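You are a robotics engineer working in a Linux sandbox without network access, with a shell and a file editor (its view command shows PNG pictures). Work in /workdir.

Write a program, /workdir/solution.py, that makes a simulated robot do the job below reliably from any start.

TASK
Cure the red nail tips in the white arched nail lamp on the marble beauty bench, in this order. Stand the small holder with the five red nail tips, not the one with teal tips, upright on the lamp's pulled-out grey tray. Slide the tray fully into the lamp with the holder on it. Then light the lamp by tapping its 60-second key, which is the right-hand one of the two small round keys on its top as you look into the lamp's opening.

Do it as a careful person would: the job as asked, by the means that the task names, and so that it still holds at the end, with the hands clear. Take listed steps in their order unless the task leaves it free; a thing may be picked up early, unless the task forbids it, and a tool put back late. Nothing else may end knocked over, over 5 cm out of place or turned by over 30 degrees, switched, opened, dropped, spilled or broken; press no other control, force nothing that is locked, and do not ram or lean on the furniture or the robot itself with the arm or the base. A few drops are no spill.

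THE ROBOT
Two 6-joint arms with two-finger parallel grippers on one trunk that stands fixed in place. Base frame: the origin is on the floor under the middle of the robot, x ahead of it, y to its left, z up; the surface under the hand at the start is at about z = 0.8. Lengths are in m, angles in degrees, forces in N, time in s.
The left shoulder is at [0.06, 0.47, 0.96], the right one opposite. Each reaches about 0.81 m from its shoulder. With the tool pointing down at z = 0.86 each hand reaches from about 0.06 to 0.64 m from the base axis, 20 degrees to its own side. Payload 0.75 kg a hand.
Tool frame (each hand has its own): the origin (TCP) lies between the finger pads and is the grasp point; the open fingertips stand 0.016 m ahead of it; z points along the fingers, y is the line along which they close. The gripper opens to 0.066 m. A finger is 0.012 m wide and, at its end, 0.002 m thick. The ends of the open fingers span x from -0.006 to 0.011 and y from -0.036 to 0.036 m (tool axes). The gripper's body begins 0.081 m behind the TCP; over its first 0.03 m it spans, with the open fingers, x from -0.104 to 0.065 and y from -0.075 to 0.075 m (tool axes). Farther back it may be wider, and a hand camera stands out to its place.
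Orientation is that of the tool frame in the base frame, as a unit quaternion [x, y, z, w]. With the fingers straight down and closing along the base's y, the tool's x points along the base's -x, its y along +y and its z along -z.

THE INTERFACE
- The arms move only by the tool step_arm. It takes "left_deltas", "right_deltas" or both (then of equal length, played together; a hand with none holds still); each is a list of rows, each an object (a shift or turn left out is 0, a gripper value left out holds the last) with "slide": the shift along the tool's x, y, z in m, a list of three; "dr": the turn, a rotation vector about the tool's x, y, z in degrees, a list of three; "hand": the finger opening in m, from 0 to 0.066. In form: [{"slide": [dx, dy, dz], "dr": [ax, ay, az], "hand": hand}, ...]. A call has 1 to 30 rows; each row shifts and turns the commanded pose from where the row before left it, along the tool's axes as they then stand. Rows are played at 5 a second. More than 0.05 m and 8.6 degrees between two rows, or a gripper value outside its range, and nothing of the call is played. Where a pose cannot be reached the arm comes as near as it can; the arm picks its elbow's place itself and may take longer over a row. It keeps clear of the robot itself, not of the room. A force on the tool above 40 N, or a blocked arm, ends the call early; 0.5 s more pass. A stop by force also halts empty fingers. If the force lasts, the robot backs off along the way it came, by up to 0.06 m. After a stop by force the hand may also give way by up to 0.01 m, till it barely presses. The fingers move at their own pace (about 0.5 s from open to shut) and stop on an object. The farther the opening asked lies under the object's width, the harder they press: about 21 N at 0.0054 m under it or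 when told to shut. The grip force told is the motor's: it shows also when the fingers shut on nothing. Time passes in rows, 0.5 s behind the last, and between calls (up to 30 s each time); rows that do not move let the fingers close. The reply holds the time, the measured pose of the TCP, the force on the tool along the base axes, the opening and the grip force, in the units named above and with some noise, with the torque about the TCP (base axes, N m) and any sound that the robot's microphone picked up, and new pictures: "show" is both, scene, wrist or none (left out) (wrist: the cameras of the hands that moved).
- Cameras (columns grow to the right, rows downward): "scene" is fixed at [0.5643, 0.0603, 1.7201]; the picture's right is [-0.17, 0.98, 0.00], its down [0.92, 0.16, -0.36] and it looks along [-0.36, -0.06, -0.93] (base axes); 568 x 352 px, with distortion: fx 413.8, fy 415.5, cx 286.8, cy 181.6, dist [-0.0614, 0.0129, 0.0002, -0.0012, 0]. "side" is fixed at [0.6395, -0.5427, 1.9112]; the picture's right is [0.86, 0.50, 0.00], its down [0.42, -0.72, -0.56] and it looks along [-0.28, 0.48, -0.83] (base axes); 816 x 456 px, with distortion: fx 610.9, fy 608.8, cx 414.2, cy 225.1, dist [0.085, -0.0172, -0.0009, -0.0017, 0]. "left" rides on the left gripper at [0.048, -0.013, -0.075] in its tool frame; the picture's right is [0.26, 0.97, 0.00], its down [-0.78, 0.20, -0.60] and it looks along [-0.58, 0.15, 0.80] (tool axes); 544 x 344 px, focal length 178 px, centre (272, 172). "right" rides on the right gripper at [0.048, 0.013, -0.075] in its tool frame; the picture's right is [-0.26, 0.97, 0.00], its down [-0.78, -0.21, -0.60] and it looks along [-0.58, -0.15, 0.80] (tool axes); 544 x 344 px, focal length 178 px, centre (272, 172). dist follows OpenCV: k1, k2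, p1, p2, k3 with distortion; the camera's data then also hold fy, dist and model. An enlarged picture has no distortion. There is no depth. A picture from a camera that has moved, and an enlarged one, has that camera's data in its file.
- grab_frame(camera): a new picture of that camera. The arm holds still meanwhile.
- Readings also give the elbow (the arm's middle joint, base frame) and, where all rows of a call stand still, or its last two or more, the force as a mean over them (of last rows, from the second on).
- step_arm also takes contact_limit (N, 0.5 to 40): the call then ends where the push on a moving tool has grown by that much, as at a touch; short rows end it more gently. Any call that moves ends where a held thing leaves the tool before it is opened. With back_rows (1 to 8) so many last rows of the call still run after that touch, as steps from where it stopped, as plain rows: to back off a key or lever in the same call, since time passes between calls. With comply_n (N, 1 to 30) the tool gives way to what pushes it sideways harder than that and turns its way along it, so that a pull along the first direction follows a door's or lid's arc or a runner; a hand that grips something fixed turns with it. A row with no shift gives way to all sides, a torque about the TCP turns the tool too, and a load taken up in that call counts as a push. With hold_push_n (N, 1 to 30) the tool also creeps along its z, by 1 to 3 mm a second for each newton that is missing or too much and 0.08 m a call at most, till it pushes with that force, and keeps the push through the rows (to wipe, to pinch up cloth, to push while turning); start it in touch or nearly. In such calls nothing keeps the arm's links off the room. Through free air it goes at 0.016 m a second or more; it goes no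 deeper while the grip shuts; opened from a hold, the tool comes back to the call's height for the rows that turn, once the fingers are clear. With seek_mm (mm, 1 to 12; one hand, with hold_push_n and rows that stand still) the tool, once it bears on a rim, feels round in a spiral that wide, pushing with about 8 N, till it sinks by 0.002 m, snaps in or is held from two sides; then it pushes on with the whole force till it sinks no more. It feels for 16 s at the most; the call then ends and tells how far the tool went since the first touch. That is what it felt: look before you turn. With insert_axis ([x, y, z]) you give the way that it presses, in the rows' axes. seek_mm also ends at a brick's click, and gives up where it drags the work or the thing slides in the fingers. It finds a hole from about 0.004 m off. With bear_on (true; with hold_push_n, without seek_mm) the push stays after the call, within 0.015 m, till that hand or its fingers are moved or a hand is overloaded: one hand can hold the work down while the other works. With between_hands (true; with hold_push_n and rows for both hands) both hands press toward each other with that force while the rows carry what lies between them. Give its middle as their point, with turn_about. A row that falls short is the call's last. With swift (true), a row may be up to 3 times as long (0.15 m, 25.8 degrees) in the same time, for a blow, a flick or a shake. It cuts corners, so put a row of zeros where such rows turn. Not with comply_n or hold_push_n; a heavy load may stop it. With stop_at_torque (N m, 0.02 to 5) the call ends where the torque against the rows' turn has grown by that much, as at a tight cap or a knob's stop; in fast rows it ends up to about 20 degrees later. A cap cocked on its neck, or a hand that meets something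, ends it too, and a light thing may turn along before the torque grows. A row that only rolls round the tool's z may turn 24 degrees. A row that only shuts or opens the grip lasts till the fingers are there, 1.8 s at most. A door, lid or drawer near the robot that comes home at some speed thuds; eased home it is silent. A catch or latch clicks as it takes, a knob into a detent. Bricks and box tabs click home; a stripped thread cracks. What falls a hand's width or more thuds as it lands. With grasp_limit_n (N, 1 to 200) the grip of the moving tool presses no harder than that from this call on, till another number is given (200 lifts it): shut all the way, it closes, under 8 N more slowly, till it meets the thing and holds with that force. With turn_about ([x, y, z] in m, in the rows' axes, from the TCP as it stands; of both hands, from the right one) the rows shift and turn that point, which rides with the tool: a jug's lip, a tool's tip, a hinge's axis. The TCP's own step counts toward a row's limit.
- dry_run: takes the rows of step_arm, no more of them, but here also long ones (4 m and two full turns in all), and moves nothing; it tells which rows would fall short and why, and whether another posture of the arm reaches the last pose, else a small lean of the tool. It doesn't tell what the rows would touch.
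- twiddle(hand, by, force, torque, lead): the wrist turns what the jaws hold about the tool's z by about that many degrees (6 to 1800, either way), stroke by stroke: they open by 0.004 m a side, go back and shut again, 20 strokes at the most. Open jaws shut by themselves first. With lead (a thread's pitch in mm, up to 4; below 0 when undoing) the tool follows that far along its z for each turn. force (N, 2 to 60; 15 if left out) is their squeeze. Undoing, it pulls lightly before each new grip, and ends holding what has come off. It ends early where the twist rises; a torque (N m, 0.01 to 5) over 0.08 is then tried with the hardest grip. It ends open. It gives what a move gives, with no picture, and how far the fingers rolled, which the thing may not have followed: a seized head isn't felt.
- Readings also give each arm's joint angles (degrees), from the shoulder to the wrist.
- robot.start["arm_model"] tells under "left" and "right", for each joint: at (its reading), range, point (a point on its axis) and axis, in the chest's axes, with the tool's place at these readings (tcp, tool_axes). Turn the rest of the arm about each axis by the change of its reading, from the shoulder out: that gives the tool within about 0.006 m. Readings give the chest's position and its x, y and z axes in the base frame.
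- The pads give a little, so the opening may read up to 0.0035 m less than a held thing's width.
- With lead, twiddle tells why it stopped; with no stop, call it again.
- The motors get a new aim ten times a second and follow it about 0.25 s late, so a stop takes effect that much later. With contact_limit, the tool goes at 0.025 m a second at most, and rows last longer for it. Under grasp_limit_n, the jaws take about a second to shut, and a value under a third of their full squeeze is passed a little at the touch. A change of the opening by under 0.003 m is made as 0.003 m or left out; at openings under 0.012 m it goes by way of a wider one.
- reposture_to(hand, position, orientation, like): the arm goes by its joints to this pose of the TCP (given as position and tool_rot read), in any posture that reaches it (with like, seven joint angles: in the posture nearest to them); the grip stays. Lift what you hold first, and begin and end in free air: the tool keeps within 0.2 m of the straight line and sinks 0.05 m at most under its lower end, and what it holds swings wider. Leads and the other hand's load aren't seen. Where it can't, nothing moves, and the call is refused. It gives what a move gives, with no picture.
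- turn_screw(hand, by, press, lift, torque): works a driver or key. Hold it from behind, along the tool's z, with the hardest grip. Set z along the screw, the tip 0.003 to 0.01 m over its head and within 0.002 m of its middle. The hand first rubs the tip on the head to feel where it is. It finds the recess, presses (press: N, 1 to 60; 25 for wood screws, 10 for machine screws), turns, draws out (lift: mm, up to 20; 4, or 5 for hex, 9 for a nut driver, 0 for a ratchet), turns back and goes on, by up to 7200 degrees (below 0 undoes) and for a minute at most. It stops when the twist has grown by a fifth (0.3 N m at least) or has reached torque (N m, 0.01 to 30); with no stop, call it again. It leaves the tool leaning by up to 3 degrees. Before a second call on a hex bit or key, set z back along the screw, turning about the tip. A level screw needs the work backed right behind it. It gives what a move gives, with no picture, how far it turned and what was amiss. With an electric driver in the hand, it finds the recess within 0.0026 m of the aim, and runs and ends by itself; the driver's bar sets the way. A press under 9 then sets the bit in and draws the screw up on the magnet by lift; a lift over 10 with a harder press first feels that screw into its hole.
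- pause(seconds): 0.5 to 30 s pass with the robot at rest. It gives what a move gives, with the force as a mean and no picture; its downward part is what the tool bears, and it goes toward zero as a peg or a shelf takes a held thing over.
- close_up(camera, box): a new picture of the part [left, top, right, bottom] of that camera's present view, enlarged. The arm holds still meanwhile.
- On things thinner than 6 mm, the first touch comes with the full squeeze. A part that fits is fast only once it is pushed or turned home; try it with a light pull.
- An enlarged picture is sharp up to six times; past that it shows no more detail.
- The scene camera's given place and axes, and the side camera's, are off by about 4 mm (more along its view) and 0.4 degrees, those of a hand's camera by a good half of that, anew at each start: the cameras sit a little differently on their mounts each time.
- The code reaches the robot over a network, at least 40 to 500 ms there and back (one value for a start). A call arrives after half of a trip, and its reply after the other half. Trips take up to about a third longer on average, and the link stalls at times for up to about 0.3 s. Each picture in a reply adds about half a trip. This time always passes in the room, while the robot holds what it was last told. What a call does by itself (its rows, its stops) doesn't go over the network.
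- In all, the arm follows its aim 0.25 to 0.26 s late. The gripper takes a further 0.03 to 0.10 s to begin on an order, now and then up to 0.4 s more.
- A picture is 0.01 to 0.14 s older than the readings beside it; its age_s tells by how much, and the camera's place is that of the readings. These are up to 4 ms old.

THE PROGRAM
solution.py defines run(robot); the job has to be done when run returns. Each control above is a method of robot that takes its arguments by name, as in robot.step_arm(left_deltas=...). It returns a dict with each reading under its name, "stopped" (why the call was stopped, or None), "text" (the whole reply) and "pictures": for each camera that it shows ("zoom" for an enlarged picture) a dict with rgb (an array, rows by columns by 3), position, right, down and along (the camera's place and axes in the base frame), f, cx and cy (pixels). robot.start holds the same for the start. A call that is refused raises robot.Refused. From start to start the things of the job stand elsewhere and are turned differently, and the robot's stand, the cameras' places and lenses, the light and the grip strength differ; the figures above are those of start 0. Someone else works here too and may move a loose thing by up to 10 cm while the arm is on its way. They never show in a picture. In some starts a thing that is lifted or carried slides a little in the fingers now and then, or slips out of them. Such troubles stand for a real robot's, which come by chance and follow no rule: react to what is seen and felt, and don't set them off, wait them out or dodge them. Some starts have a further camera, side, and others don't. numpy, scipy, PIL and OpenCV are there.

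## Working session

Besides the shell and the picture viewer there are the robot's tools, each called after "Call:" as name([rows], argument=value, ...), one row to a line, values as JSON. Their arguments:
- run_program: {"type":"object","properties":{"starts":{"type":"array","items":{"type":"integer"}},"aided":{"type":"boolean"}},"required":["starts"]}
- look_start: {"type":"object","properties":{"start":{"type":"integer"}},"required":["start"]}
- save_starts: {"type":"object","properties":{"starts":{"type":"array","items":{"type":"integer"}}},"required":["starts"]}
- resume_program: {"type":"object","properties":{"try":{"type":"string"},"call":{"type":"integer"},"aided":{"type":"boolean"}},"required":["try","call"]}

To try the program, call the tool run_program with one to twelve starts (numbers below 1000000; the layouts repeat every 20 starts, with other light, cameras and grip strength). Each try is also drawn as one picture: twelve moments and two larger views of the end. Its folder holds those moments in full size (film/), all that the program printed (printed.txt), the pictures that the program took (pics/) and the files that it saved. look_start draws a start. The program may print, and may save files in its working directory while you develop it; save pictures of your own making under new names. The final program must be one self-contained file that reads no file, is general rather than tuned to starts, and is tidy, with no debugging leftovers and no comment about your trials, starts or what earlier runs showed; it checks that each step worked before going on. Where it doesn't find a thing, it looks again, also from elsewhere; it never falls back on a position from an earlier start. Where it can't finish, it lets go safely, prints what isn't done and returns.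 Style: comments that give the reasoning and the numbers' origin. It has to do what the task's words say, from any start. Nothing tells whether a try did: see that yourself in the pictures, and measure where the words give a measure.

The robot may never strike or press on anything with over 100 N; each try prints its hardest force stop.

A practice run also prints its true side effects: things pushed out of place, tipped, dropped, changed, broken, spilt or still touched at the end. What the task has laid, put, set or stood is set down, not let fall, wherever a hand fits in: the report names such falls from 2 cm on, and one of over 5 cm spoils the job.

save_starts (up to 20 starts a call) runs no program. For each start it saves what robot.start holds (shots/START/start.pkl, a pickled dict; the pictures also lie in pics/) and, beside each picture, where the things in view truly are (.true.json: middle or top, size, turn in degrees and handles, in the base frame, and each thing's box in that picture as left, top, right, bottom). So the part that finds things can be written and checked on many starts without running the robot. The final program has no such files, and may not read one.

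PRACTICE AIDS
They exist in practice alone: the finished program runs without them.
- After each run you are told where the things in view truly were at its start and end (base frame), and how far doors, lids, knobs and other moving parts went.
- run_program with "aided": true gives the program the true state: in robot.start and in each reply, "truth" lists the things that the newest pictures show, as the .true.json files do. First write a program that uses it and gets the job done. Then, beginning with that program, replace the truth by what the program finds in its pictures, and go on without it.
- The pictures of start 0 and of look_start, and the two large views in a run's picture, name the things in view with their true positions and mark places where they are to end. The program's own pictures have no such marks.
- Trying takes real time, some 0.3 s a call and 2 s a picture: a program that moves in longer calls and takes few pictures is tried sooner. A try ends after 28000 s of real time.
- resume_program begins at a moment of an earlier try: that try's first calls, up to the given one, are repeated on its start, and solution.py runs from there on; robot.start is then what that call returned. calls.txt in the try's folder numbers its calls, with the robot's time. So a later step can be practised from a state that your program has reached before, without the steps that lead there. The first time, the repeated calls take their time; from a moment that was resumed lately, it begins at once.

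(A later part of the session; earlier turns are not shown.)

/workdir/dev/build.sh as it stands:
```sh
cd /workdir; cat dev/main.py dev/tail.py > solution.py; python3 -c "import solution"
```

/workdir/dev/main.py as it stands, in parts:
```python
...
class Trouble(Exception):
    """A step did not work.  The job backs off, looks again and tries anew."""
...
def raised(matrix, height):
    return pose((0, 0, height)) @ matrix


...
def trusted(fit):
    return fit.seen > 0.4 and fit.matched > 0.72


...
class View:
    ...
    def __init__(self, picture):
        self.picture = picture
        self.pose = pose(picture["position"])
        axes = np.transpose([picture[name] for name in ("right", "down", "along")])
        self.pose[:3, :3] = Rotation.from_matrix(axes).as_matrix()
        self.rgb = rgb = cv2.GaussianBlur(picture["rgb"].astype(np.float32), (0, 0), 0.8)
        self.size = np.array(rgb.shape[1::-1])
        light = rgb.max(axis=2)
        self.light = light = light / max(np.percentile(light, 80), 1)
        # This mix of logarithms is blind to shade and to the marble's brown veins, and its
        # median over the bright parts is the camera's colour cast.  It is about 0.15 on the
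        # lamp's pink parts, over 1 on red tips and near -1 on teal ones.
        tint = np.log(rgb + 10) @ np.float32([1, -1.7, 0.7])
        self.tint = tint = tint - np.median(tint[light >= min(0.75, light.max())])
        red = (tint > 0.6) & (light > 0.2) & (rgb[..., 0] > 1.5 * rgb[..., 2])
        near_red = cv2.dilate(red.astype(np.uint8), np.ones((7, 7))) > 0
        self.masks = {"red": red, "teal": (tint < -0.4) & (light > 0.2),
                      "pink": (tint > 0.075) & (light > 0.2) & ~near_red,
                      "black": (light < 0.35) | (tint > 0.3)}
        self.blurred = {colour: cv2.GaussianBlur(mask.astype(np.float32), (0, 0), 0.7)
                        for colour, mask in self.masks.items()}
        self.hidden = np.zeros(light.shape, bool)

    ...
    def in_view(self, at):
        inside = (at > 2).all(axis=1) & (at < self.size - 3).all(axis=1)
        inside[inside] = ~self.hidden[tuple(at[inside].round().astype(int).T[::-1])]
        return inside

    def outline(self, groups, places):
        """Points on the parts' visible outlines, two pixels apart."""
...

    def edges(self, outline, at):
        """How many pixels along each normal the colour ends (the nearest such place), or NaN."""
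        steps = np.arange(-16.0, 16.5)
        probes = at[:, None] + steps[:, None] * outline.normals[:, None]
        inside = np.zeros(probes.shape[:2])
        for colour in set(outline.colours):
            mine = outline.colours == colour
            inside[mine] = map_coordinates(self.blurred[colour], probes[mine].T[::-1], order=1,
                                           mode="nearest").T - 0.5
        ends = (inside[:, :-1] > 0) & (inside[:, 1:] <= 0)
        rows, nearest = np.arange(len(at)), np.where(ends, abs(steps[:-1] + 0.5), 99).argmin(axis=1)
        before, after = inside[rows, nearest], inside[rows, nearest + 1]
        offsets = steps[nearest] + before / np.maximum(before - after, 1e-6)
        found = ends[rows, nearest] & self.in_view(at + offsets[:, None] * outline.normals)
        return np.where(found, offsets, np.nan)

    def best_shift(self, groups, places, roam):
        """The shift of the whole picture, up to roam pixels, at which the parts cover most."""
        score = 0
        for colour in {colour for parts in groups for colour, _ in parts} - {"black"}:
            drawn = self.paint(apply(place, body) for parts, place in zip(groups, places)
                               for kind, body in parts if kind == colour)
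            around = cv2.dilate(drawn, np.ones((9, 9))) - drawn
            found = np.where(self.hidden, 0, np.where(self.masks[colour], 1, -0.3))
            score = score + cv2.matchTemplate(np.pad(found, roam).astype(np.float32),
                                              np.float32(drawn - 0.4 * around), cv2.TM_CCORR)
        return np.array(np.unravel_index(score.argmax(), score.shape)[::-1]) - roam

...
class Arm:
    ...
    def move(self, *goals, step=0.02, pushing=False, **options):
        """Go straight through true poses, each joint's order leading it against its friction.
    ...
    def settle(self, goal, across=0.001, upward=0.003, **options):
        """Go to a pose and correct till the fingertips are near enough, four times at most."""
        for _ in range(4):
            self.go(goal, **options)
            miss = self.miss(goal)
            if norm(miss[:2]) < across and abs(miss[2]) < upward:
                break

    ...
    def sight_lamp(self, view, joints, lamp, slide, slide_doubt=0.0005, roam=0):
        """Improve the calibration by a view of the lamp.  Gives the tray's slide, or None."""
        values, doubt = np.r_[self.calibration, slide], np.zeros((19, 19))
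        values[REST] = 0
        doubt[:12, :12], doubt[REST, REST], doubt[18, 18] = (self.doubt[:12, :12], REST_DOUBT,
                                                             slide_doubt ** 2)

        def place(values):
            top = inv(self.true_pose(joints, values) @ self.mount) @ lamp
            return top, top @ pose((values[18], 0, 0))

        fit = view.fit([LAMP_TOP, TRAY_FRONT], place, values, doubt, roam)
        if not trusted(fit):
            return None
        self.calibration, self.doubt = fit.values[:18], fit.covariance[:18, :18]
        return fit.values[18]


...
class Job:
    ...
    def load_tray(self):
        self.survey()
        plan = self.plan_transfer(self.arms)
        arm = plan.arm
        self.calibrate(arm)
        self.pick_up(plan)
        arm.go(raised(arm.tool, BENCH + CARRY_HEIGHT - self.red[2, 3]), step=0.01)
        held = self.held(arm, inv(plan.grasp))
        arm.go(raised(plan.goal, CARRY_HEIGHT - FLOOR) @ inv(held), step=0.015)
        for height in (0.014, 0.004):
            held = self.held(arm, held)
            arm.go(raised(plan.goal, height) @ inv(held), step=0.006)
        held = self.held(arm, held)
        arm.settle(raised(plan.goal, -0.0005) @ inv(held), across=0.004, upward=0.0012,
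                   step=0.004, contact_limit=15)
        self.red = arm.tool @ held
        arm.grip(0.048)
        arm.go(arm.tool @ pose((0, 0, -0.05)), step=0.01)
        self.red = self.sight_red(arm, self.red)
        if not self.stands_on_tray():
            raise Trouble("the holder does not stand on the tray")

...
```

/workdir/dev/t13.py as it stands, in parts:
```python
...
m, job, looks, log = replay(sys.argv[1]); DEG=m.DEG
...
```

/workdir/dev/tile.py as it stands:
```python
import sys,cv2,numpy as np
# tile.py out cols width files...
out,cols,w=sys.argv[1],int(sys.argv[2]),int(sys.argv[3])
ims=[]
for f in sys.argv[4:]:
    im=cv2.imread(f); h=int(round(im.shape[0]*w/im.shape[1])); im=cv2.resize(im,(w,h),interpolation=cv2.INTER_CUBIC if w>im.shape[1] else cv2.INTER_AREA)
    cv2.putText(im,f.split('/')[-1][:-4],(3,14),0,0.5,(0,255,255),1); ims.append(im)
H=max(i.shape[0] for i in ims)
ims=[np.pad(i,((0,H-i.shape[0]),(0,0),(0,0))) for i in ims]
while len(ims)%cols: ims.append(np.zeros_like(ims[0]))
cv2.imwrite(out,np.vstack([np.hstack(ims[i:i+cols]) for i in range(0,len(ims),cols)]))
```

View /tmp/m.png

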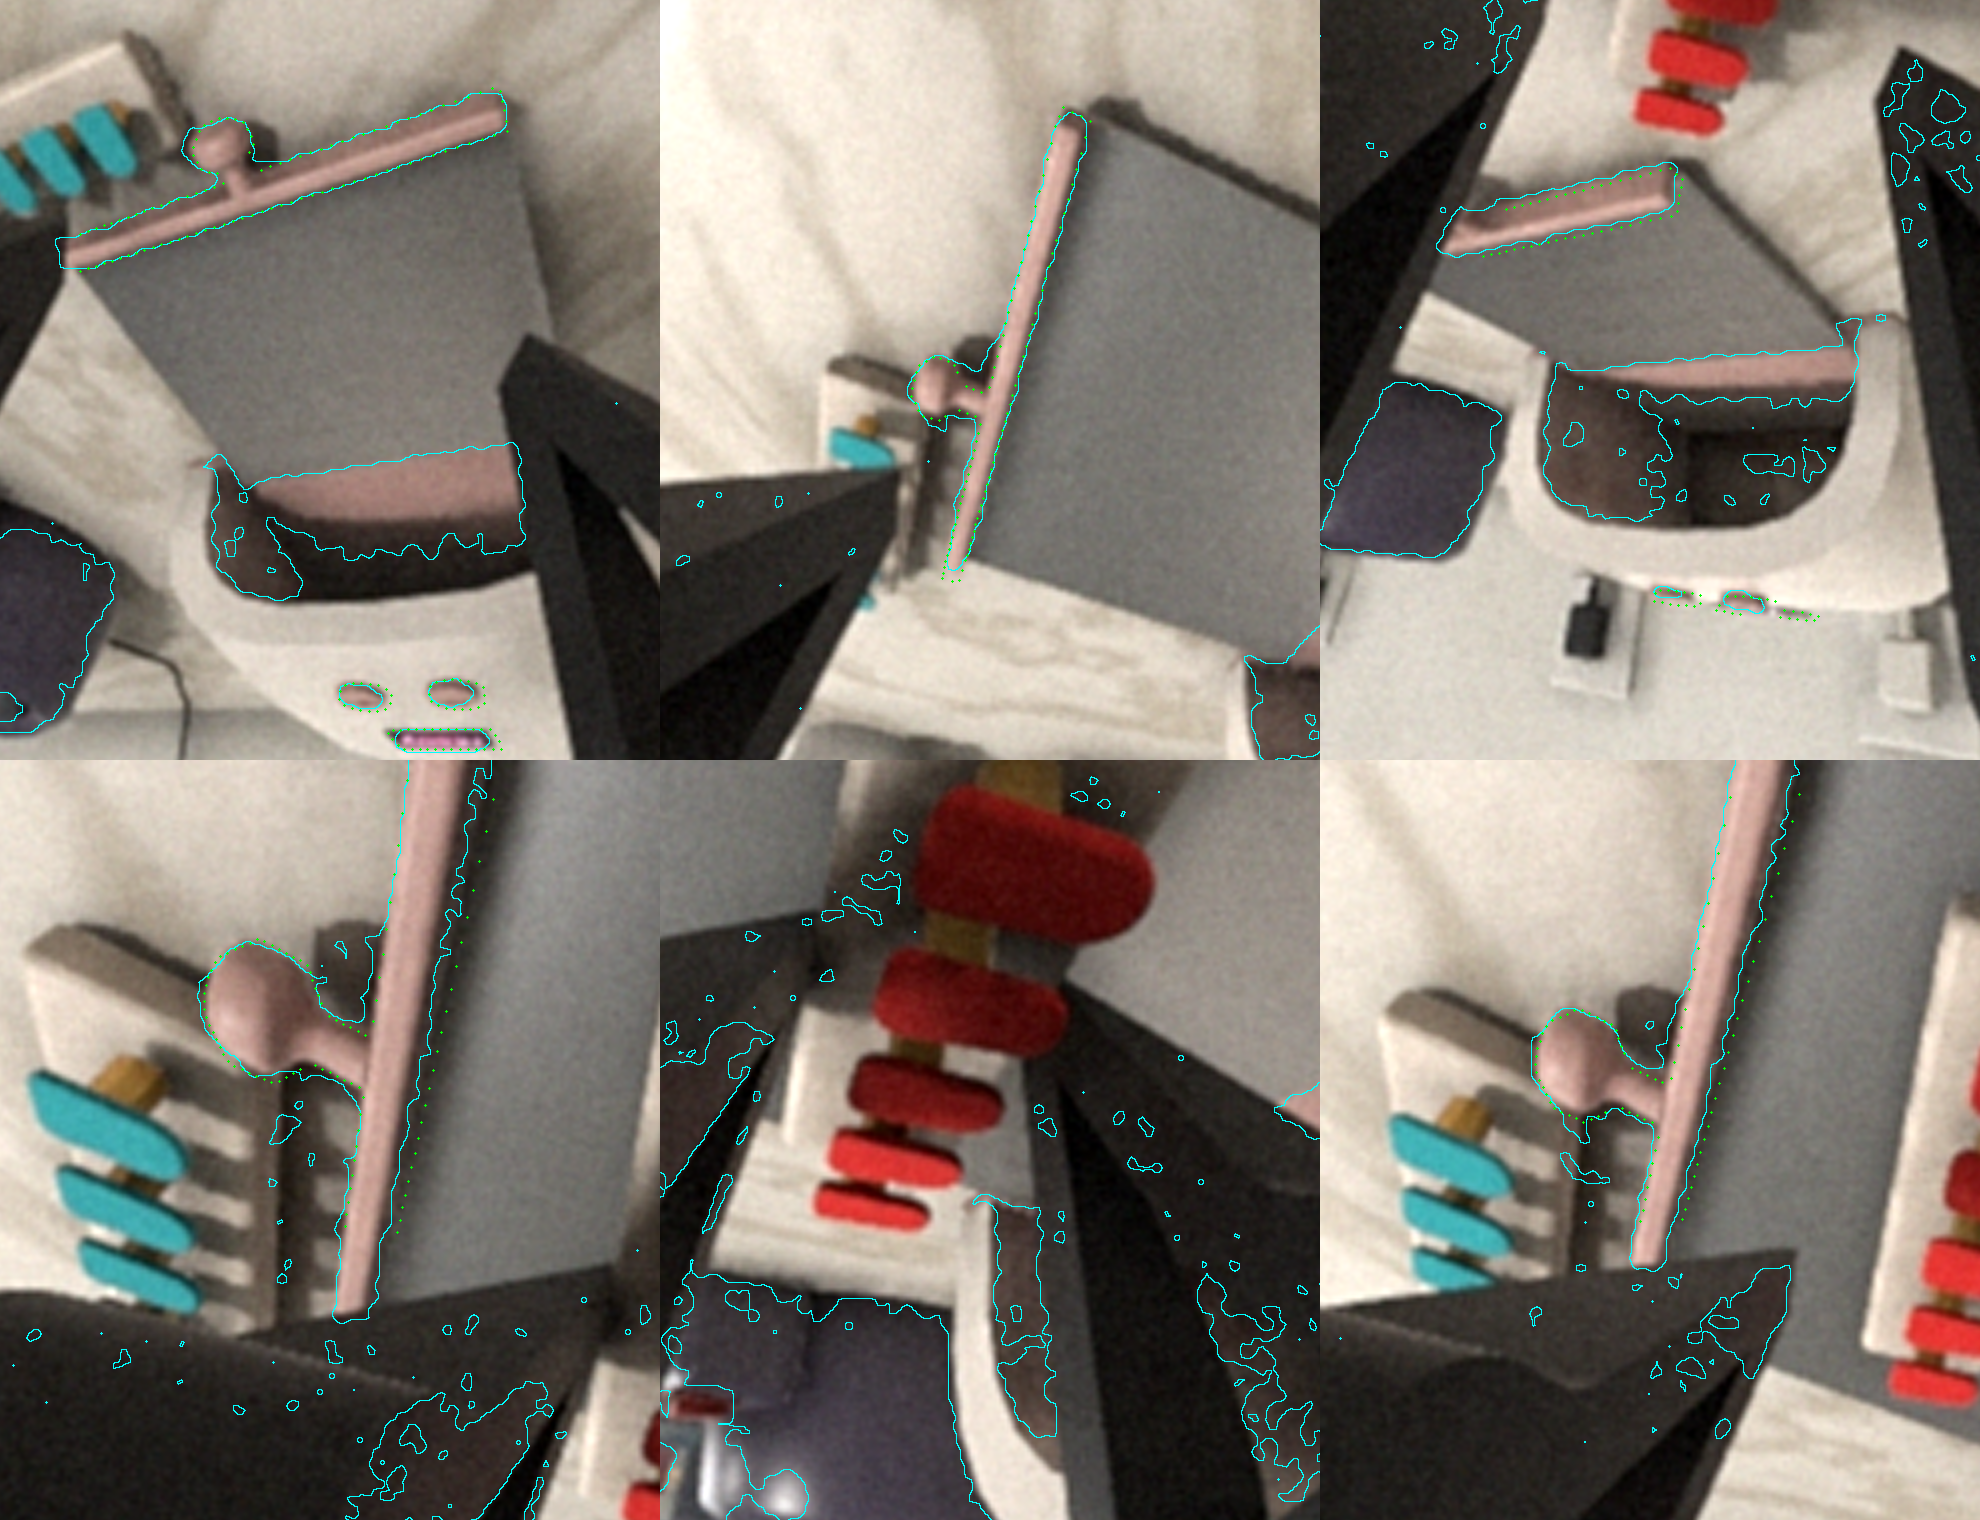

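```bash
cd /workdir && python3 - <<'E'
s=open('dev/main.py').read()
s=s.replace('''        tint = np.log(rgb + 10) @ np.float32([1, -1.7, 0.7])
        self.tint = tint = tint - np.median(tint[light >= min(0.75, light.max())])
''','''        mix, bright = np.float32([1, -1.7, 0.7]), light >= min(0.75, light.max())
        tint = np.log(rgb + 10) @ mix
        self.tint = tint = tint - np.median(tint[bright])
''')
s=s.replace('''        self.blurred = {colour: cv2.GaussianBlur(mask.astype(np.float32), (0, 0), 0.7)
                        for colour, mask in self.masks.items()}
''','''        # A mask swells into shade and shrinks from glare.  The same mix without the logarithm
        # does not: it falls fastest at the true edge.
        white = np.median(rgb[bright], axis=0) + 1
        chroma = rgb / white @ mix
        self.amounts = {"red": chroma, "teal": -chroma, "pink": chroma, "black": -light}
''')
a=s.index('    def edges(self, outline, at):'); b=s.index('    def best_shift(')
s=s[:a]+'''    def edges(self, outline, at):
        """How many pixels along each normal the colour ends (the nearest such place), or NaN."""
        steps = np.arange(-16.0, 16.1, 0.5)
        probes = at[:, None] + steps[:, None] * outline.normals[:, None]
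        inside, amount = np.zeros((2, *probes.shape[:2]))
        for colour in set(outline.colours):
            mine = outline.colours == colour
            for profile, image in ((inside, self.masks[colour]), (amount, self.amounts[colour])):
                profile[mine] = map_coordinates(image, probes[mine].T[::-1], float, order=1,
                                                mode="nearest").T
        between = steps[:-1] + 0.25
        ends = (inside[:, :-1] > 0.5) & (inside[:, 1:] <= 0.5)
        offsets = between[np.where(ends, abs(between), np.inf).argmin(axis=1)]
        fall = np.maximum(-np.diff(amount), 0) ** 2 + 1e-12
        for _ in range(2):
            weights = fall * np.exp(-0.5 * ((between - offsets[:, None]) / 2) ** 2)
            offsets = weights @ between / weights.sum(axis=1)
        found = ends.any(axis=1) & self.in_view(at + offsets[:, None] * outline.normals)
        return np.where(found, offsets, np.nan)

'''+s[b:]
open('dev/main.py','w').write(s)
E
python3 dev/t13.py runs/007_start0
```

```text
left 31 [ 0.27  0.01 -0.01  1.59 -1.16  1.28] [-11.92  -1.18  -2.25] [ 0.05 -0.01  0.02] sd [0.62 0.57 0.65 0.78 1.16 1.19] [6.4  8.03 5.6 ] 0.13
left 33 [ 0.12  0.05 -0.06  2.19 -2.12  0.46] [-11.76   4.29  -1.58] [-0.1   0.26 -0.13] sd [0.6  0.57 0.6  0.5  0.79 0.88] [5.81 6.53 5.19] 0.13
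left 35 [ 0.08  0.   -0.03  2.46 -2.14  0.28] [-11.05   4.61  -0.92] [-0.02  0.01 -0.16] sd [0.59 0.52 0.58 0.37 0.64 0.84] [5.47 5.58 4.78] 0.11
c31 l lamp: 1.00 0.89 dcam [-0.27 -0.35 -0.58] sd [0.67 0.58 0.86] teal 1.00 1.00 [-0.45 -0.41 -0.91] red 1.00 0.99 [282.58 121.53 799.23]
c33 l lamp: 0.98 0.90 dcam [0.25 0.53 0.19] sd [0.63 0.54 0.68] teal 0.61 1.00 [-1.17 -0.54 -0.28] red 0.31 1.00 [282.79 121.   799.71]
c35 l lamp: 0.50 0.97 dcam [0.14 1.79 3.4 ] sd [0.62 1.38 2.68] teal 0.00 0.00 [0. 0. 0.] red 0.00 0.00 [284.2 120.9 800. ]
c39 l lamp: 0.58 0.66 dcam [ 2.44  0.45 -0.56] sd [0.99 0.59 2.08] teal 0.00 0.00 [0. 0. 0.] red 1.00 1.00 [282.19 120.51 799.81]
c41 l lamp: 0.58 0.65 dcam [1.29 0.88 0.69] sd [0.82 0.53 1.93] teal 0.00 0.00 [0. 0. 0.] red 1.00 1.00 [282.2  120.41 799.5 ]
c44 l lamp: 0.58 0.62 dcam [ 3.95  0.46 -0.34] sd [0.79 0.52 1.51] teal 0.00 0.00 [0. 0. 0.] red 1.00 0.99 [281.34 120.45 799.8 ]
c49 l lamp: 0.53 0.26 dcam [2.92 6.67 0.11] sd [1.82 4.98 8.26] teal 0.00 0.00 [0. 0. 0.] red 1.00 0.23 [403.36  13.13 784.68]
c51 l lamp: 0.41 0.71 dcam [1.87 2.65 3.32] sd [0.92 1.01 1.67] teal 0.31 1.00 [-2.1  -2.18 -1.84] red 0.95 0.24 [405.99   6.77 819.04]
c53 l lamp: 0.49 0.54 dcam [0.68 0.16 0.38] sd [0.53 0.47 0.76] teal 0.14 1.00 [-3.73 -4.6  -3.96] red 0.92 0.65 [398.5   19.84 825.42]
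c55 l lamp: 0.57 0.47 dcam [1.14 1.05 1.61] sd [0.43 0.34 0.46] teal 0.08 0.96 [-0.9  -0.37 -0.66] red 0.92 0.65 [399.13  20.11 819.83]
c59 l lamp: 0.42 0.89 dcam [1.54 2.63 3.34] sd [0.95 1.17 2.2 ] teal 0.24 0.98 [-2.42 -2.62 -2.94] red 1.00 1.00 [404.93   2.48 807.84]
right 11 [ 0.26 -0.02 -0.04  1.42 -1.74  1.53] [-12.24   1.78  -2.43] [0.06 0.01 0.02] sd [0.62 0.58 0.65 0.78 1.19 1.19] [6.36 7.99 5.61] 0.15
right 13 [ 0.14  0.   -0.1   1.86 -2.33  1.02] [-12.14  -1.25  -1.71] [-0.09 -0.07 -0.13] sd [0.6  0.57 0.6  0.5  0.8  0.89] [5.78 6.46 5.11] 0.11
right 15 [ 0.13 -0.1  -0.11  2.15 -2.26  0.85] [-11.19  -1.88  -1.68] [-0.04 -0.02 -0.14] sd [0.59 0.52 0.58 0.36 0.63 0.83] [5.46 5.47 4.67] 0.11
c11 r lamp: 0.99 0.90 dcam [-0.05  0.1  -0.35] sd [0.67 0.58 0.85] teal 1.00 1.00 [-1.46 -0.53  1.17] red 1.00 0.00 [284.2 120.9 800. ]
c13 r lamp: 0.99 0.89 dcam [ 0.05 -0.19  0.13] sd [0.56 0.54 0.66] teal 1.00 1.00 [-0.94 -0.06 -0.51] red 0.00 0.00 [284.2 120.9 800. ]
c15 r lamp: 0.50 0.97 dcam [ 0.03 -1.15  2.09] sd [0.6  1.26 2.55] teal 0.76 1.00 [-1.35  0.47 -1.53] red 0.00 0.00 [284.2 120.9 800. ]
c19 r lamp: 0.03 1.00 dcam [ 1.29 -0.18  6.18] sd [5.39 8.37 7.98] teal 0.00 0.00 [0. 0. 0.] red 0.64 0.85 [280.9  120.34 799.67]
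c21 r lamp: 0.00 0.00 dcam [0. 0. 0.] sd [10. 10. 10.] teal 0.00 0.00 [0. 0. 0.] red 1.00 1.00 [280.72 121.35 799.91]
```

```bash
cd /workdir && python3 - <<'E'
s=open('dev/main.py').read()
s=s.replace('''        if not trusted(fit):
            raise Trouble("the holder is not where it was")
''','''        if not trusted(fit) or norm((found - guess)[:3, 3]) > 0.015:
            raise Trouble("the holder is not where it was")
''')
s=s.replace('''        arm.settle(raised(plan.goal, -0.0005) @ inv(held), across=0.004, upward=0.0012,
                   step=0.004, contact_limit=15)
        self.red = arm.tool @ held
''','''        arm.move(raised(plan.goal, -0.004) @ inv(held), step=0.003, contact_limit=6)
        self.red = arm.tool @ held
''')
open('dev/main.py','w').write(s)
E
sh dev/build.sh
```

```text
(no output)
```

Call:
run_program(starts=[0])

```text
start 0: the program ran to its end; ended at 131 s after 103 calls; force stops 0; side effects: none; picture: runs/008_start0/film.png
truly, at the start (base frame, m): nail tip stand middle [0.281, 0.061, 0.812], turned -45.0 degrees; nail lamp tray inside top [0.425, -0.01, 0.809], turned -90.0 degrees; nail lamp tray middle [0.424, -0.01, 0.808], slid to 0.115 (shut 0.0, open 0.115); nail lamp sixty second button middle [0.53, -0.028, 0.901], slid to -0.0 (shut 0.0, open 0.003); nail tip stand middle [0.326, -0.07, 0.812], turned -90.0 degrees; wax pot middle [0.34, -0.29, 0.851], turned -90.0 degrees; ultraviolet steriliser start button middle [0.458, 0.21, 0.846], slid to -0.0 (shut 0.0, open 0.003); wax warmer power switch middle [0.455, -0.25, 0.855], turned to -7.0 degrees (shut -7.0, open 7.0); nail lamp thirty second button middle [0.53, 0.008, 0.901], slid to -0.0 (shut 0.0, open 0.003); hair slide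 middle [0.29, 0.29, 0.806], turned -90.0 degrees; face brush middle [0.36, 0.29, 0.807], turned -90.0 degrees; wax warmer heat dial middle [0.429, -0.32, 0.824], turned to 0.0 degrees (shut 0.0, open 90.0); nail lamp middle [0.567, -0.01, 0.851], turned -90.0 degrees; ultraviolet steriliser lid middle [0.539, 0.29, 0.866], turned to -0.0 degrees (shut 0.0, open 100.0); ultraviolet steriliser middle [0.521, 0.29, 0.829], turned -90.0 degrees; wax warmer middle [0.535, -0.29, 0.842], turned -90.0 degrees
truly, at the end (base frame, m): nail tip stand middle [0.55, -0.03, 0.821], turned -76.0 degrees; nail lamp tray inside top [0.543, -0.01, 0.809], turned -91.0 degrees; nail lamp tray middle [0.543, -0.01, 0.808], slid to 0.0 (shut 0.0, open 0.115); nail lamp sixty second button middle [0.533, -0.027, 0.901], slid to -0.0 (shut 0.0, open 0.003); nail lamp thirty second button middle [0.534, 0.009, 0.901], slid to -0.0 (shut 0.0, open 0.003); nail tip stand middle [0.326, -0.07, 0.812], turned -90.0 degrees; nail lamp middle [0.57, -0.01, 0.851], turned -91.0 degrees; ultraviolet steriliser start button middle [0.458, 0.21, 0.846], slid to -0.0 (shut 0.0, open 0.003); wax pot middle [0.34, -0.29, 0.851], turned -90.0 degrees; wax warmer power switch middle [0.455, -0.25, 0.855], turned to -7.0 degrees (shut -7.0, open 7.0); face brush middle [0.36, 0.29, 0.807], turned -90.0 degrees; ultraviolet steriliser lid middle [0.539, 0.29, 0.866], turned to -0.0 degrees (shut 0.0, open 100.0); ultraviolet steriliser middle [0.521, 0.29, 0.829], turned -90.0 degrees; hair slide middle [0.29, 0.29, 0.806], turned -90.0 degrees; wax warmer heat dial middle [0.429, -0.32, 0.824], turned to 0.0 degrees (shut 0.0, open 90.0); heated roller middle [0.33, -0.56, 0.833], turned -90.0 degrees
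truly, parts that move: nail lamp tray slides from 0 (shut) to 115 (open) mm: 115 at the start, -0 to 115 on the way, 0 at the end; nail lamp sixty second button slides from 0 (shut) to 3 (open) mm: -0 at the start, -0 to -0 on the way, -0 at the end; ultraviolet steriliser start button slides from 0 (shut) to 3 (open) mm: -0 at the start, -0 to -0 on the way, -0 at the end; wax warmer power switch turns from -7 (shut) to 7 (open) degrees: -7 at the start, -7 to -7 on the way, -7 at the end; nail lamp thirty second button slides from 0 (shut) to 3 (open) mm: -0 at the start, -0 to -0 on the way, -0 at the end; wax warmer heat dial turns from 0 (shut) to 90 (open) degrees: 0 at the start, 0 to 0 on the way, 0 at the end; ultraviolet steriliser lid turns from 0 (shut) to 100 (open) degrees: -0 at the start, -0 to -0 on the way, -0 at the end; cosmetics fridge power switch turns from -7 (shut) to 7 (open) degrees: 7 at the start, 7 to 7 on the way, 7 at the end
 l t100.5 to [353.6  41.8 809.1] miss [ 6.4  4.8 -0.5] F [-10.0, 12.6, 3.5] el 91 wr 42 gap 0.0 
push 0.0107 0.0043 [ 6.4  4.8 -0.5] [-10.0, 12.6, 3.5] True
    mv c81 l t102.1 to [363.3  41.7 809.1] miss [-1.4 -1.  -1. ] F [-9.5, 11.5, 4.0] el 90 wr 42 gap 0.0 
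push 0.0203 0.0217 [-1.4 -1.  -1. ] [-9.5, 11.5, 4.0] True
    mv c82 l t103.5 to [380.7  41.7 809.1] miss [0.1 0.2 0.1] F [-10.7, 12.3, 3.4] el 88 wr 42 gap 0.0 
push 0.0377 0.0376 [0.1 0.2 0.1] [-10.7, 12.3, 3.4] True
    mv c83 l t104.9 to [396.6  41.7 809. ] miss [1.  1.6 0.4] F [-11.7, 12.6, 3.4] el 85 wr 41 gap 0.0 
push 0.0536 0.0525 [1.  1.6 0.4] [-11.7, 12.6, 3.4] True
    mv c84 l t106.4 to [411.6  41.7 809. ] miss [ 0.1 -0.6  0.8] F [-12.5, 12.7, 4.3] el 83 wr 42 gap 0.0 
push 0.0685 0.0684 [ 0.1 -0.6  0.8] [-12.5, 12.7, 4.3] True
    mv c85 l t107.8 to [427.5  41.6 808.9] miss [ 0.3 -0.7 -0.1] F [-11.7, 12.4, 4.4] el 82 wr 41 gap 0.0 
push 0.0844 0.0841 [ 0.3 -0.7 -0.1] [-11.7, 12.4, 4.4] True
    mv c86 l t109.2 to [443.1  41.6 808.9] miss [ 0.3 -1.1  0.8] F [-13.7, 15.0, 2.9] el 79 wr 42 gap 0.0 
push 0.1001 0.0997 [ 0.3 -1.1  0.8] [-13.7, 15.0, 2.9] True
SOUND 87 heard: thud
    mv c87 l t110.6 to [458.8  41.6 808.9] miss [-0.2  0.9 -0.2] F [-14.6, 15.1, 2.1] el 75 wr 42 gap 0.0 
push 0.1157 0.1159 [-0.2  0.9 -0.2] [-14.6, 15.1, 2.1] True
    mv c88 l t111.8 to [443.7  44.7 864.5] miss [-0.4  1.9 -2.4] F [11.7, -14.6, -4.4] el 77 wr 47 gap 0.0 
    mv c89 l t113.3 to [399.3  23.5 925. ] miss [-2.   1.1 -3.6] F [-13.4, 21.1, -5.5] el 51 wr 80 gap 0.0 
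  fit#35 c91 pink seen 0.98 match 0.85 [ 0.2  0.1 -0.1  2.6 -2.4  0.6] [-11.9   7.7  -1.9] [ 0.6 -0.2  0.4] slide 117.0
CLOSE_TRAY t 114.9 37.5 lamp [518.5  -8.6 800. ] -0.1 red [404.8  -4.8 808.9] -75.4 teal [315.4 -67.3 799.5] -90.6
    mv c93 r t122.2 to [503.1 -41.4 938.2] miss [-0.7 -0.2  0.7] F [3.5, 4.0, 7.0] el 73 wr 39 gap 0.0 
  fit#36 c94 pink seen 0.38 match 0.93 [ 0.  -0.  -0.2  2.1 -2.1  0.4] [-13.6   1.5  -1.7] [ 0.7  0.1 -0. ] slide 117.1
    mv c95 r t123.4 to [521.2 -23.9 927.1] miss [-0.2  1.1  1.9] F [-17.6, -15.5, -2.3] el 65 wr 41 gap 0.0 
    mv c96 r t124.7 to [521.2 -23.9 915.1] miss [-0.5  0.2  0.5] F [3.2, 1.2, 6.1] el 66 wr 39 gap 0.0 
['a touch in row 2; it went on from row 10', 'chest position: [-0.0002, -0.0001, 0.9601]', 'chest axes: [[1.0, 0.0, 0.0], [0.0, 1.0, 0.0], [0.0, 0.0, 1.0]]'] [ 0. -0. -0.]
    mv c99 r t128.8 to [503.1 -41.4 958.2] miss [ -0.1   0.6 -29.2] F [2.8, 3.5, 6.9] el 71 wr 42 gap 0.0
```

```bash
cd /workdir && sed -n '/PLAN 2/,$p' runs/008_start0/printed.txt | cut -c1-170 | head -70; tail -12 runs/008_start0/calls.txt | cut -c1-200
```

```text
PLAN 2.21 left tilt 20 [-2.   0.  19.5] 0.05 goal -75
    mv c34 l t46.6 to [288.5  -8.1 950. ] miss [-1.6 -1.8 -0. ] F [-8.6, 20.1, -5.0] el 59 wr 84 gap 0.0661 
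    mv c36 l t49.3 to [328.6  41.8 920. ] miss [-0.8 -0.4  2.3] F [9.2, -16.2, 0.5] el 84 wr 59 gap 0.0661 
    mv c38 l t52.1 to [388.6  61.7 920. ] miss [-0.8 -0.  -0.3] F [-13.4, 12.8, -2.7] el 76 wr 65 gap 0.0661 
  fit#19 c39 pink seen 1.00 match 0.88 [ 0.3  0.   0.   1.6 -1.7  1.1] [-13.    1.6  -3.8] [0.1 0.  0. ] slide -0.0
  fit#20 c39 pink seen 0.98 match 0.91 [ 0.1  0.  -0.   2.4 -2.5  0.3] [-12.2   6.5  -2. ] [-0.1  0.1 -0.2] slide 0.0
  fit#21 c39 pink seen 0.50 match 0.88 [ 0.1 -0.1  0.   2.7 -2.4  0.1] [-11.6   5.5  -1.2] [-0.  -0.1 -0.2] slide 0.0
    mv c41 l t57.0 to [250.9  84.2 882.9] miss [-0.1  0.3 -0.6] F [1.4, -1.7, 6.3] el 109 wr 43 gap 0.0501 
    mv c42 l t58.0 to [255.8  79.1 864.2] miss [-0.6 -1.2 -0.1] F [0.3, -2.3, 7.1] el 109 wr 39 gap 0.0501 
  fit#22 c43 red seen 1.00 match 1.00 [-1.7 -2.  -0.3] [-0.   0.2 -0.4]
    mv c44 l t59.3 to [258.9  73.  842.4] miss [-2.1  1.9 -2.7] F [-5.7, 10.1, 3.1] el 109 wr 36 gap 0.0501 
  fit#23 c45 red seen 1.00 match 1.00 [ 0.1 -0.4 -0.3] [ 0.1 -0.2 -0.1]
    mv c46 l t60.3 to [260.5  70.6 834.6] miss [-0.3  1.2 -1. ] F [0.6, -3.2, 6.9] el 109 wr 35 gap 0.0501 
    mv c47 l t61.1 to [260.5  70.6 834.6] miss [-0.6  1.8 -0.3] F [-6.1, 11.7, 1.2] el 108 wr 35 gap 0.0501 
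    mv c48 l t61.9 to [260.5  70.6 834.6] miss [-0.2  0.8  0.2] F [5.2, -11.6, -4.9] el 108 wr 36 gap 0.0501 
    mv c49 l t64.0 to [266.3  64.5 812.1] miss [ 0.3  2.1 -0.4] F [-5.9, 9.2, 4.2] el 108 wr 32 gap 0.0501 
    mv c50 l t64.8 to [266.3  64.5 812.1] miss [-1.2  0.9 -0.1] F [-7.0, 12.2, 1.8] el 107 wr 32 gap 0.0501 
  fit#24 c51 red seen 1.00 match 1.00 [-0.1 -0.1  0.1] [ 0.1 -0.5 -0. ]
    mv c52 l t66.1 to [268.6  62.  804.9] miss [-1.1  0.9 -1.1] F [0.8, -2.3, 6.9] el 107 wr 31 gap 0.0501 
    mv c53 l t66.9 to [268.6  62.  802.9] miss [-0.9  0.2 -0.2] F [1.1, -1.0, 4.9] el 108 wr 31 gap 0.0501 
    mv c55 l t69.9 to [269.4  62.1 842.7] miss [0.8 1.6 2.3] F [-1.1, -0.3, -9.3] el 106 wr 37 gap 0.0311 
  fit#25 c56 red seen 0.92 match 0.93 [-1.1 -0.3  1. ] [0.5 0.2 0.1]
    mv c57 l t72.8 to [402.1  -5.3 842.2] miss [-0.1 -1.8  2.2] F [-13.9, 16.5, -0.2] el 64 wr 57 gap 0.0311 
  fit#26 c58 red seen 0.92 match 0.95 [-0.1  0.6  0.1] [-0.3  0.3  0.1]
    mv c59 l t74.2 to [401.5  -5.5 825.1] miss [-0.1 -0.8  0.6] F [2.2, -3.1, 4.8] el 65 wr 55 gap 0.0311 
  fit#27 c60 red seen 0.92 match 0.96 [-0.4 -0.2 -0.2] [ 0.3 -0.1  0. ]
    mv c61 l t75.5 to [401.8  -5.8 815.3] miss [ 0.2 -1.2  0.6] F [0.5, -1.3, 5.0] el 66 wr 53 gap 0.0311 
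  fit#28 c62 red seen 0.92 match 0.95 [ 0.2 -0.1  0.2] [ 0.2 -0.  -0. ]
    mv c63 l t77.0 to [401.8  -5.5 807.1] miss [-0.9  0.  -4.3] F [-0.8, -0.6, 7.9] el 66 wr 53 gap 0.0311 
    mv c65 l t80.0 to [398.2  10.5 857.3] miss [ 0.  -1.1 -0.6] F [13.6, -17.2, -4.5] el 70 wr 55 gap 0.0479 
  fit#29 c66 red seen 1.00 match 1.00 [ 1.1  2.3 -0.4] [-0.1  0.1 -0.1]
LOAD_TRAY t 80.0 37.5 lamp [518.5  -8.6 800. ] -0.1 red [404.8  -4.8 808.9] -75.4 teal [315.4 -67.3 799.4] -90.6
    mv c67 l t82.1 to [398.1  11.  973.7] miss [-0.2 -1.2  0.4] F [0.3, -1.2, -7.6] el 55 wr 74 gap 0.0479 
  fit#30 c70 teal seen 1.00 match 0.37 [ 6.7 -3.  -0.8] [-2.3 -8.7  2.4]
  fit#31 c70 teal seen 1.00 match 0.36 [-6.4 -0.6 -1. ] [2.5 8.6 2.3]
  fit#32 c71 teal seen 1.00 match 0.62 [ 0.6  0.9 -0.5] [-0.  -1.2 -0.6]
  fit#33 c71 teal seen 1.00 match 1.00 [-0.7 -4.6 -0.5] [-1.4  1.5 -0.6]
SURVEY t 84.0 37.5 lamp [518.5  -8.6 800. ] -0.1 red [404.8  -4.8 808.9] -75.4 teal [315.4 -67.3 799.5] -90.6
PUSHPLAN left (0.05, 28, 32)
    mv c72 l t90.6 to [308.5  -8.1 925. ] miss [ 0.2 -1.5 -3. ] F [-7.3, 20.1, -4.1] el 60 wr 78 gap 0.0479 
  fit#34 c74 pink seen 1.00 match 0.90 [ 0.1 -0.  -0.   2.7 -2.4  0.2] [-11.5   6.3  -1.3] [0.2 0.1 0. ] slide 2.7
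    mv c76 l t95.7 to [337.6  41.8 849.2] miss [-0.1  2.2 -1.7] F [-0.3, -2.9, 4.8] el 91 wr 47 gap 0.0 
    mv c77 l t96.5 to [337.6  41.8 839.2] miss [ 0.1 -0.1 -0. ] F [-0.7, -2.7, 6.2] el 92 wr 46 gap 0.0 
    mv c78 l t98.1 to [337.6  41.8 813.2] miss [-1.3  0.2  0. ] F [1.1, -1.8, 5.7] el 93 wr 43 gap 0.0 
    mv c79 l t98.9 to [337.6  41.8 809.2] miss [-1.3 -0.5 -0.1] F [1.0, -2.3, 7.0] el 93 wr 42 gap 0.0 
    mv c80 l t100.5 to [353.6  41.8 809.1] miss [ 6.4  4.8 -0.5] F [-10.0, 12.6, 3.5] el 91 wr 42 gap 0.0 
push 0.0107 0.0043 [ 6.4  4.8 -0.5] [-10.0, 12.6, 3.5] True
    mv c81 l t102.1 to [363.3  41.7 809.1] miss [-1.4 -1.  -1. ] F [-9.5, 11.5, 4.0] el 90 wr 42 gap 0.0 
push 0.0203 0.0217 [-1.4 -1.  -1. ] [-9.5, 11.5, 4.0] True
    mv c82 l t103.5 to [380.7  41.7 809.1] miss [0.1 0.2 0.1] F [-10.7, 12.3, 3.4] el 88 wr 42 gap 0.0 
push 0.0377 0.0376 [0.1 0.2 0.1] [-10.7, 12.3, 3.4] True
    mv c83 l t104.9 to [396.6  41.7 809. ] miss [1.  1.6 0.4] F [-11.7, 12.6, 3.4] el 85 wr 41 gap 0.0 
push 0.0536 0.0525 [1.  1.6 0.4] [-11.7, 12.6, 3.4] True
    mv c84 l t106.4 to [411.6  41.7 809. ] miss [ 0.1 -0.6  0.8] F [-12.5, 12.7, 4.3] el 83 wr 42 gap 0.0 
push 0.0685 0.0684 [ 0.1 -0.6  0.8] [-12.5, 12.7, 4.3] True
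    mv c85 l t107.8 to [427.5  41.6 808.9] miss [ 0.3 -0.7 -0.1] F [-11.7, 12.4, 4.4] el 82 wr 41 gap 0.0 
push 0.0844 0.0841 [ 0.3 -0.7 -0.1] [-11.7, 12.4, 4.4] True
    mv c86 l t109.2 to [443.1  41.6 808.9] miss [ 0.3 -1.1  0.8] F [-13.7, 15.0, 2.9] el 79 wr 42 gap 0.0 
push 0.1001 0.0997 [ 0.3 -1.1  0.8] [-13.7, 15.0, 2.9] True
SOUND 87 heard: thud
    mv c87 l t110.6 to [458.8  41.6 808.9] miss [-0.2  0.9 -0.2] F [-14.6, 15.1, 2.1] el 75 wr 42 gap 0.0 
push 0.1157 0.1159 [-0.2  0.9 -0.2] [-14.6, 15.1, 2.1] True
    mv c88 l t111.8 to [443.7  44.7 864.5] miss [-0.4  1.9 -2.4] F [11.7, -14.6, -4.4] el 77 wr 47 gap 0.0 
    mv c89 l t113.3 to [399.3  23.5 925. ] miss [-2.   1.1 -3.6] F [-13.4, 21.1, -5.5] el 51 wr 80 gap 0.0 
  fit#35 c91 pink seen 0.98 match 0.85 [ 0.2  0.1 -0.1  2.6 -2.4  0.6] [-11.9   7.7  -1.9] [ 0.6 -0.2  0.4] slide 117.0
CLOSE_TRAY t 114.9 37.5 lamp [518.5  -8.6 800. ] -0.1 red [404.8  -4.8 808.9] -75.4 teal [315.4 -67.3 799.5] -90.6
    mv c93 r t122.2 to [503.1 -41.4 938.2] miss [-0.7 -0.2  0.7] F [3.5, 4.0, 7.0] el 73 wr 39 gap 0.0 
  fit#36 c94 pink seen 0.38 match 0.93 [ 0.  -0.  -0.2  2.1 -2.1  0.4] [-13.6   1.5  -1.7] [ 0.7  0.1 -0. ] slide 117.1
    mv c95 r t123.4 to [521.2 -23.9 927.1] miss [-0.2  1.1  1.9] F [-17.6, -15.5, -2.3] el 65 wr 41 gap 0.0 
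    mv c96 r t124.7 to [521.2 -23.9 915.1] miss [-0.5  0.2  0.5] F [3.2, 1.2, 6.1] el 66 wr 39 gap 0.0 
92 116.7 s step_arm
93 122.2 s step_arm
94 122.2 s grab_frame
95 123.4 s step_arm
96 124.7 s step_arm
97 126.7 s step_arm
98 127.9 s step_arm
99 128.8 s reposture_to
100 128.9 s grab_frame
101 130.8 s reposture_to
102 130.9 s grab_frame
103 131.1 s close_up
```

View /workdir/runs/008_start0/film.png

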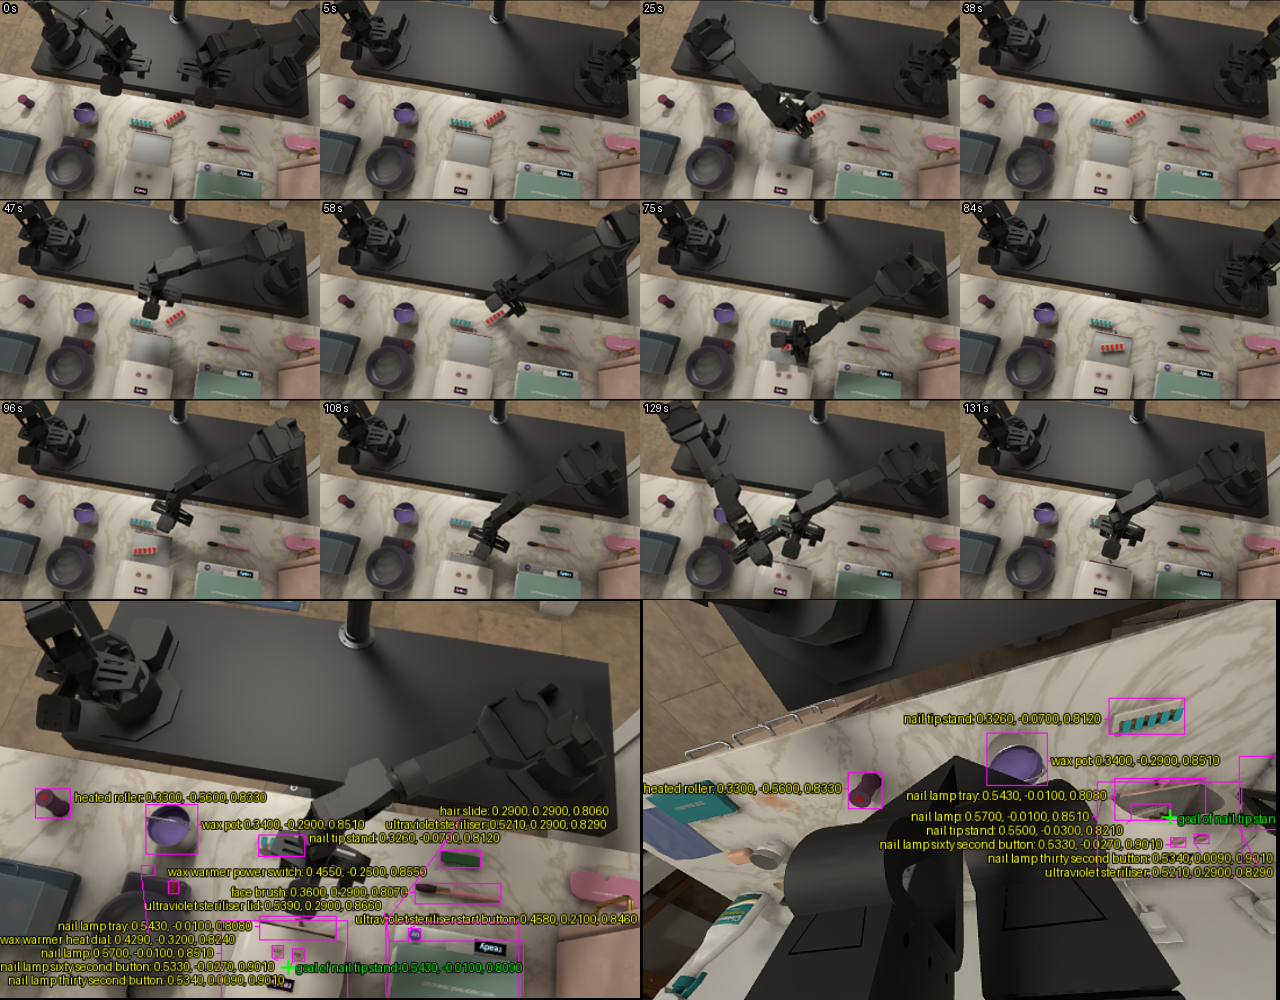

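```bash
cd /workdir && sed -n '1,/PLAN 2/p' runs/008_start0/printed.txt | cut -c1-170 | tail -n +10; python3 dev/tile.py /tmp/m.png 3 544 runs/008_start0/fit0{11,12,13,29,34,35,36}.jpg runs/008_start0/film/*07* runs/008_start0/film/*08*; ls runs/008_start0/film runs/008_start0/pics | head -70
```

```text
SURVEY t 1.8 3.6 lamp [518.5  -8.6 800. ] -0.1 red [271.6  62.5 800.2] -45.1 teal [315.4 -67.3 799.4] -90.6
PLAN 1.94 right tilt 28 [ 4.2 -0.  19.7] 0.05 goal -105
    mv c10 r t13.8 to [288.5  -8.1 950. ] miss [-0.4  0.7 -1. ] F [-8.0, -22.0, -7.0] el 64 wr 82 gap 0.0661 
    mv c12 r t16.2 to [328.4 -58.2 920. ] miss [-0.3 -0.8 -0.7] F [10.0, 17.3, -0.8] el 88 wr 58 gap 0.0661 
    mv c14 r t19.0 to [388.3 -78.3 920. ] miss [-0.1  1.4 -0.8] F [-14.0, -13.6, -3.3] el 80 wr 64 gap 0.0661 
  fit#8 c15 pink seen 0.99 match 0.90 [ 0.3 -0.  -0.   1.4 -1.7  1.6] [-12.7   2.1  -2.5] [0.1 0.  0. ] slide 0.0
  fit#9 c15 pink seen 0.99 match 0.90 [ 0.2  0.  -0.1  1.8 -2.4  1. ] [-12.9  -1.5  -2.4] [-0.1 -0.  -0.1] slide -0.0
  fit#10 c15 pink seen 0.50 match 0.96 [ 0.1 -0.1 -0.1  2.2 -2.2  0.8] [-11.6  -1.6  -2.1] [-0.1  0.  -0.2] slide 0.0
    mv c17 r t24.5 to [299.6  35.3 879.5] miss [-1.8  1.8 -1.3] F [3.6, 4.4, 5.7] el 57 wr 79 gap 0.0501 
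    mv c18 r t25.5 to [293.   41.7 861.7] miss [ 0.8 -0.2 -0.5] F [4.5, 4.7, 5.4] el 58 wr 76 gap 0.0501 
  fit#11 c19 red seen 1.00 match 1.00 [-1.4 -3.1  0.8] [ 0.3  0.1 -0. ]
    mv c20 r t26.8 to [282.2  47.7 842. ] miss [-1.8 -0.9  0.1] F [4.7, 4.7, 5.6] el 59 wr 73 gap 0.0501 
  fit#12 c21 red seen 1.00 match 1.00 [0.3 0.2 0.2] [0.3 0.1 0.1]
    mv c22 r t28.0 to [279.8  50.  835.1] miss [-1.1 -0.7  0.8] F [1.8, 0.7, 4.7] el 60 wr 71 gap 0.0501 
    mv c23 r t29.0 to [279.8  50.  835.1] miss [ 0.6 -0.2 -2.1] F [16.9, 22.4, -4.0] el 61 wr 71 gap 0.0501 
    mv c24 r t31.2 to [272.   57.9 813.9] miss [ -3.9   6.8 -13.1] F [0.7, 3.1, -3.5] el 61 wr 70 gap 0.0501 stopped in row 3 (right hand): the force on the tool changed 
TROUBLE the right arm was stopped (stopped in row 3 (right hand): the force on the tool changed by as much as was asked; the commanded pose now lies on the row's line, as
    mv c26 r t33.6 to [292.3  34.8 871.3] miss [ -2.5  -2.2 -20.2] F [-1.5, -2.3, 0.9] el 60 wr 76 gap 0.0501 
    mv c27 r t35.2 to [294.7  37.  974.1] miss [-2.3  0.7 19.1] F [-6.8, -9.3, -8.0] el 47 wr 89 gap 0.0501 
  fit#13 c30 teal seen 1.00 match 0.37 [ 6.7 -3.  -0.9] [-2.3 -8.7  2.4]
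  fit#14 c30 teal seen 1.00 match 0.36 [-6.5 -0.5 -1. ] [2.7 8.6 2.3]
  fit#15 c31 teal seen 1.00 match 0.63 [ 0.6  0.9 -0.5] [-0.  -1.2 -0.6]
  fit#16 c31 teal seen 1.00 match 1.00 [-0.7 -4.6 -0.6] [-1.2  1.5 -0.5]
  fit#17 c32 red seen 1.00 match 0.69 [-0.6  0.9 -0.2] [-0.3  0.6 -3. ]
  fit#18 c32 red seen 1.00 match 1.00 [ 0.6 -4.2  0.1] [-0.5 -0.6 -3.1]
SURVEY t 1.8 37.5 lamp [518.5  -8.6 800. ] -0.1 red [271.6  62.5 800.1] -45.1 teal [315.4 -67.3 799.4] -90.6
PLAN 2.21 left tilt 20 [-2.   0.  19.5] 0.05 goal -75
runs/008_start0/film:
00_0s.png
01_5s.png
02_25s.png
03_38s.png
04_47s.png
05_58s.png
06_75s.png
07_84s.png
08_96s.png
09_108s.png
10_129s.png
11_131s.png

runs/008_start0/pics:
000_left.json
000_left.png
000_right.json
000_right.png
000_scene.json
000_scene.png
000_side.json
000_side.png
003_scene.json
003_scene.png
004_zoom.json
004_zoom.png
005_scene.json
005_scene.png
006_zoom.json
006_zoom.png
007_zoom.json
007_zoom.png
008_zoom.json
008_zoom.png
012_right.json
012_right.png
014_right.json
014_right.png
017_right.json
017_right.png
022_right.json
022_right.png
024_right.json
024_right.png
034_scene.json
034_scene.png
035_zoom.json
035_zoom.png
036_zoom.json
036_zoom.png
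037_zoom.json
037_zoom.png
041_left.json
041_left.png
043_left.json
043_left.png
046_left.json
046_left.png
051_left.json
051_left.png
053_left.json
053_left.png
060_left.json
060_left.png
066_left.json
066_left.png
068_left.json
068_left.png
070_left.json
```

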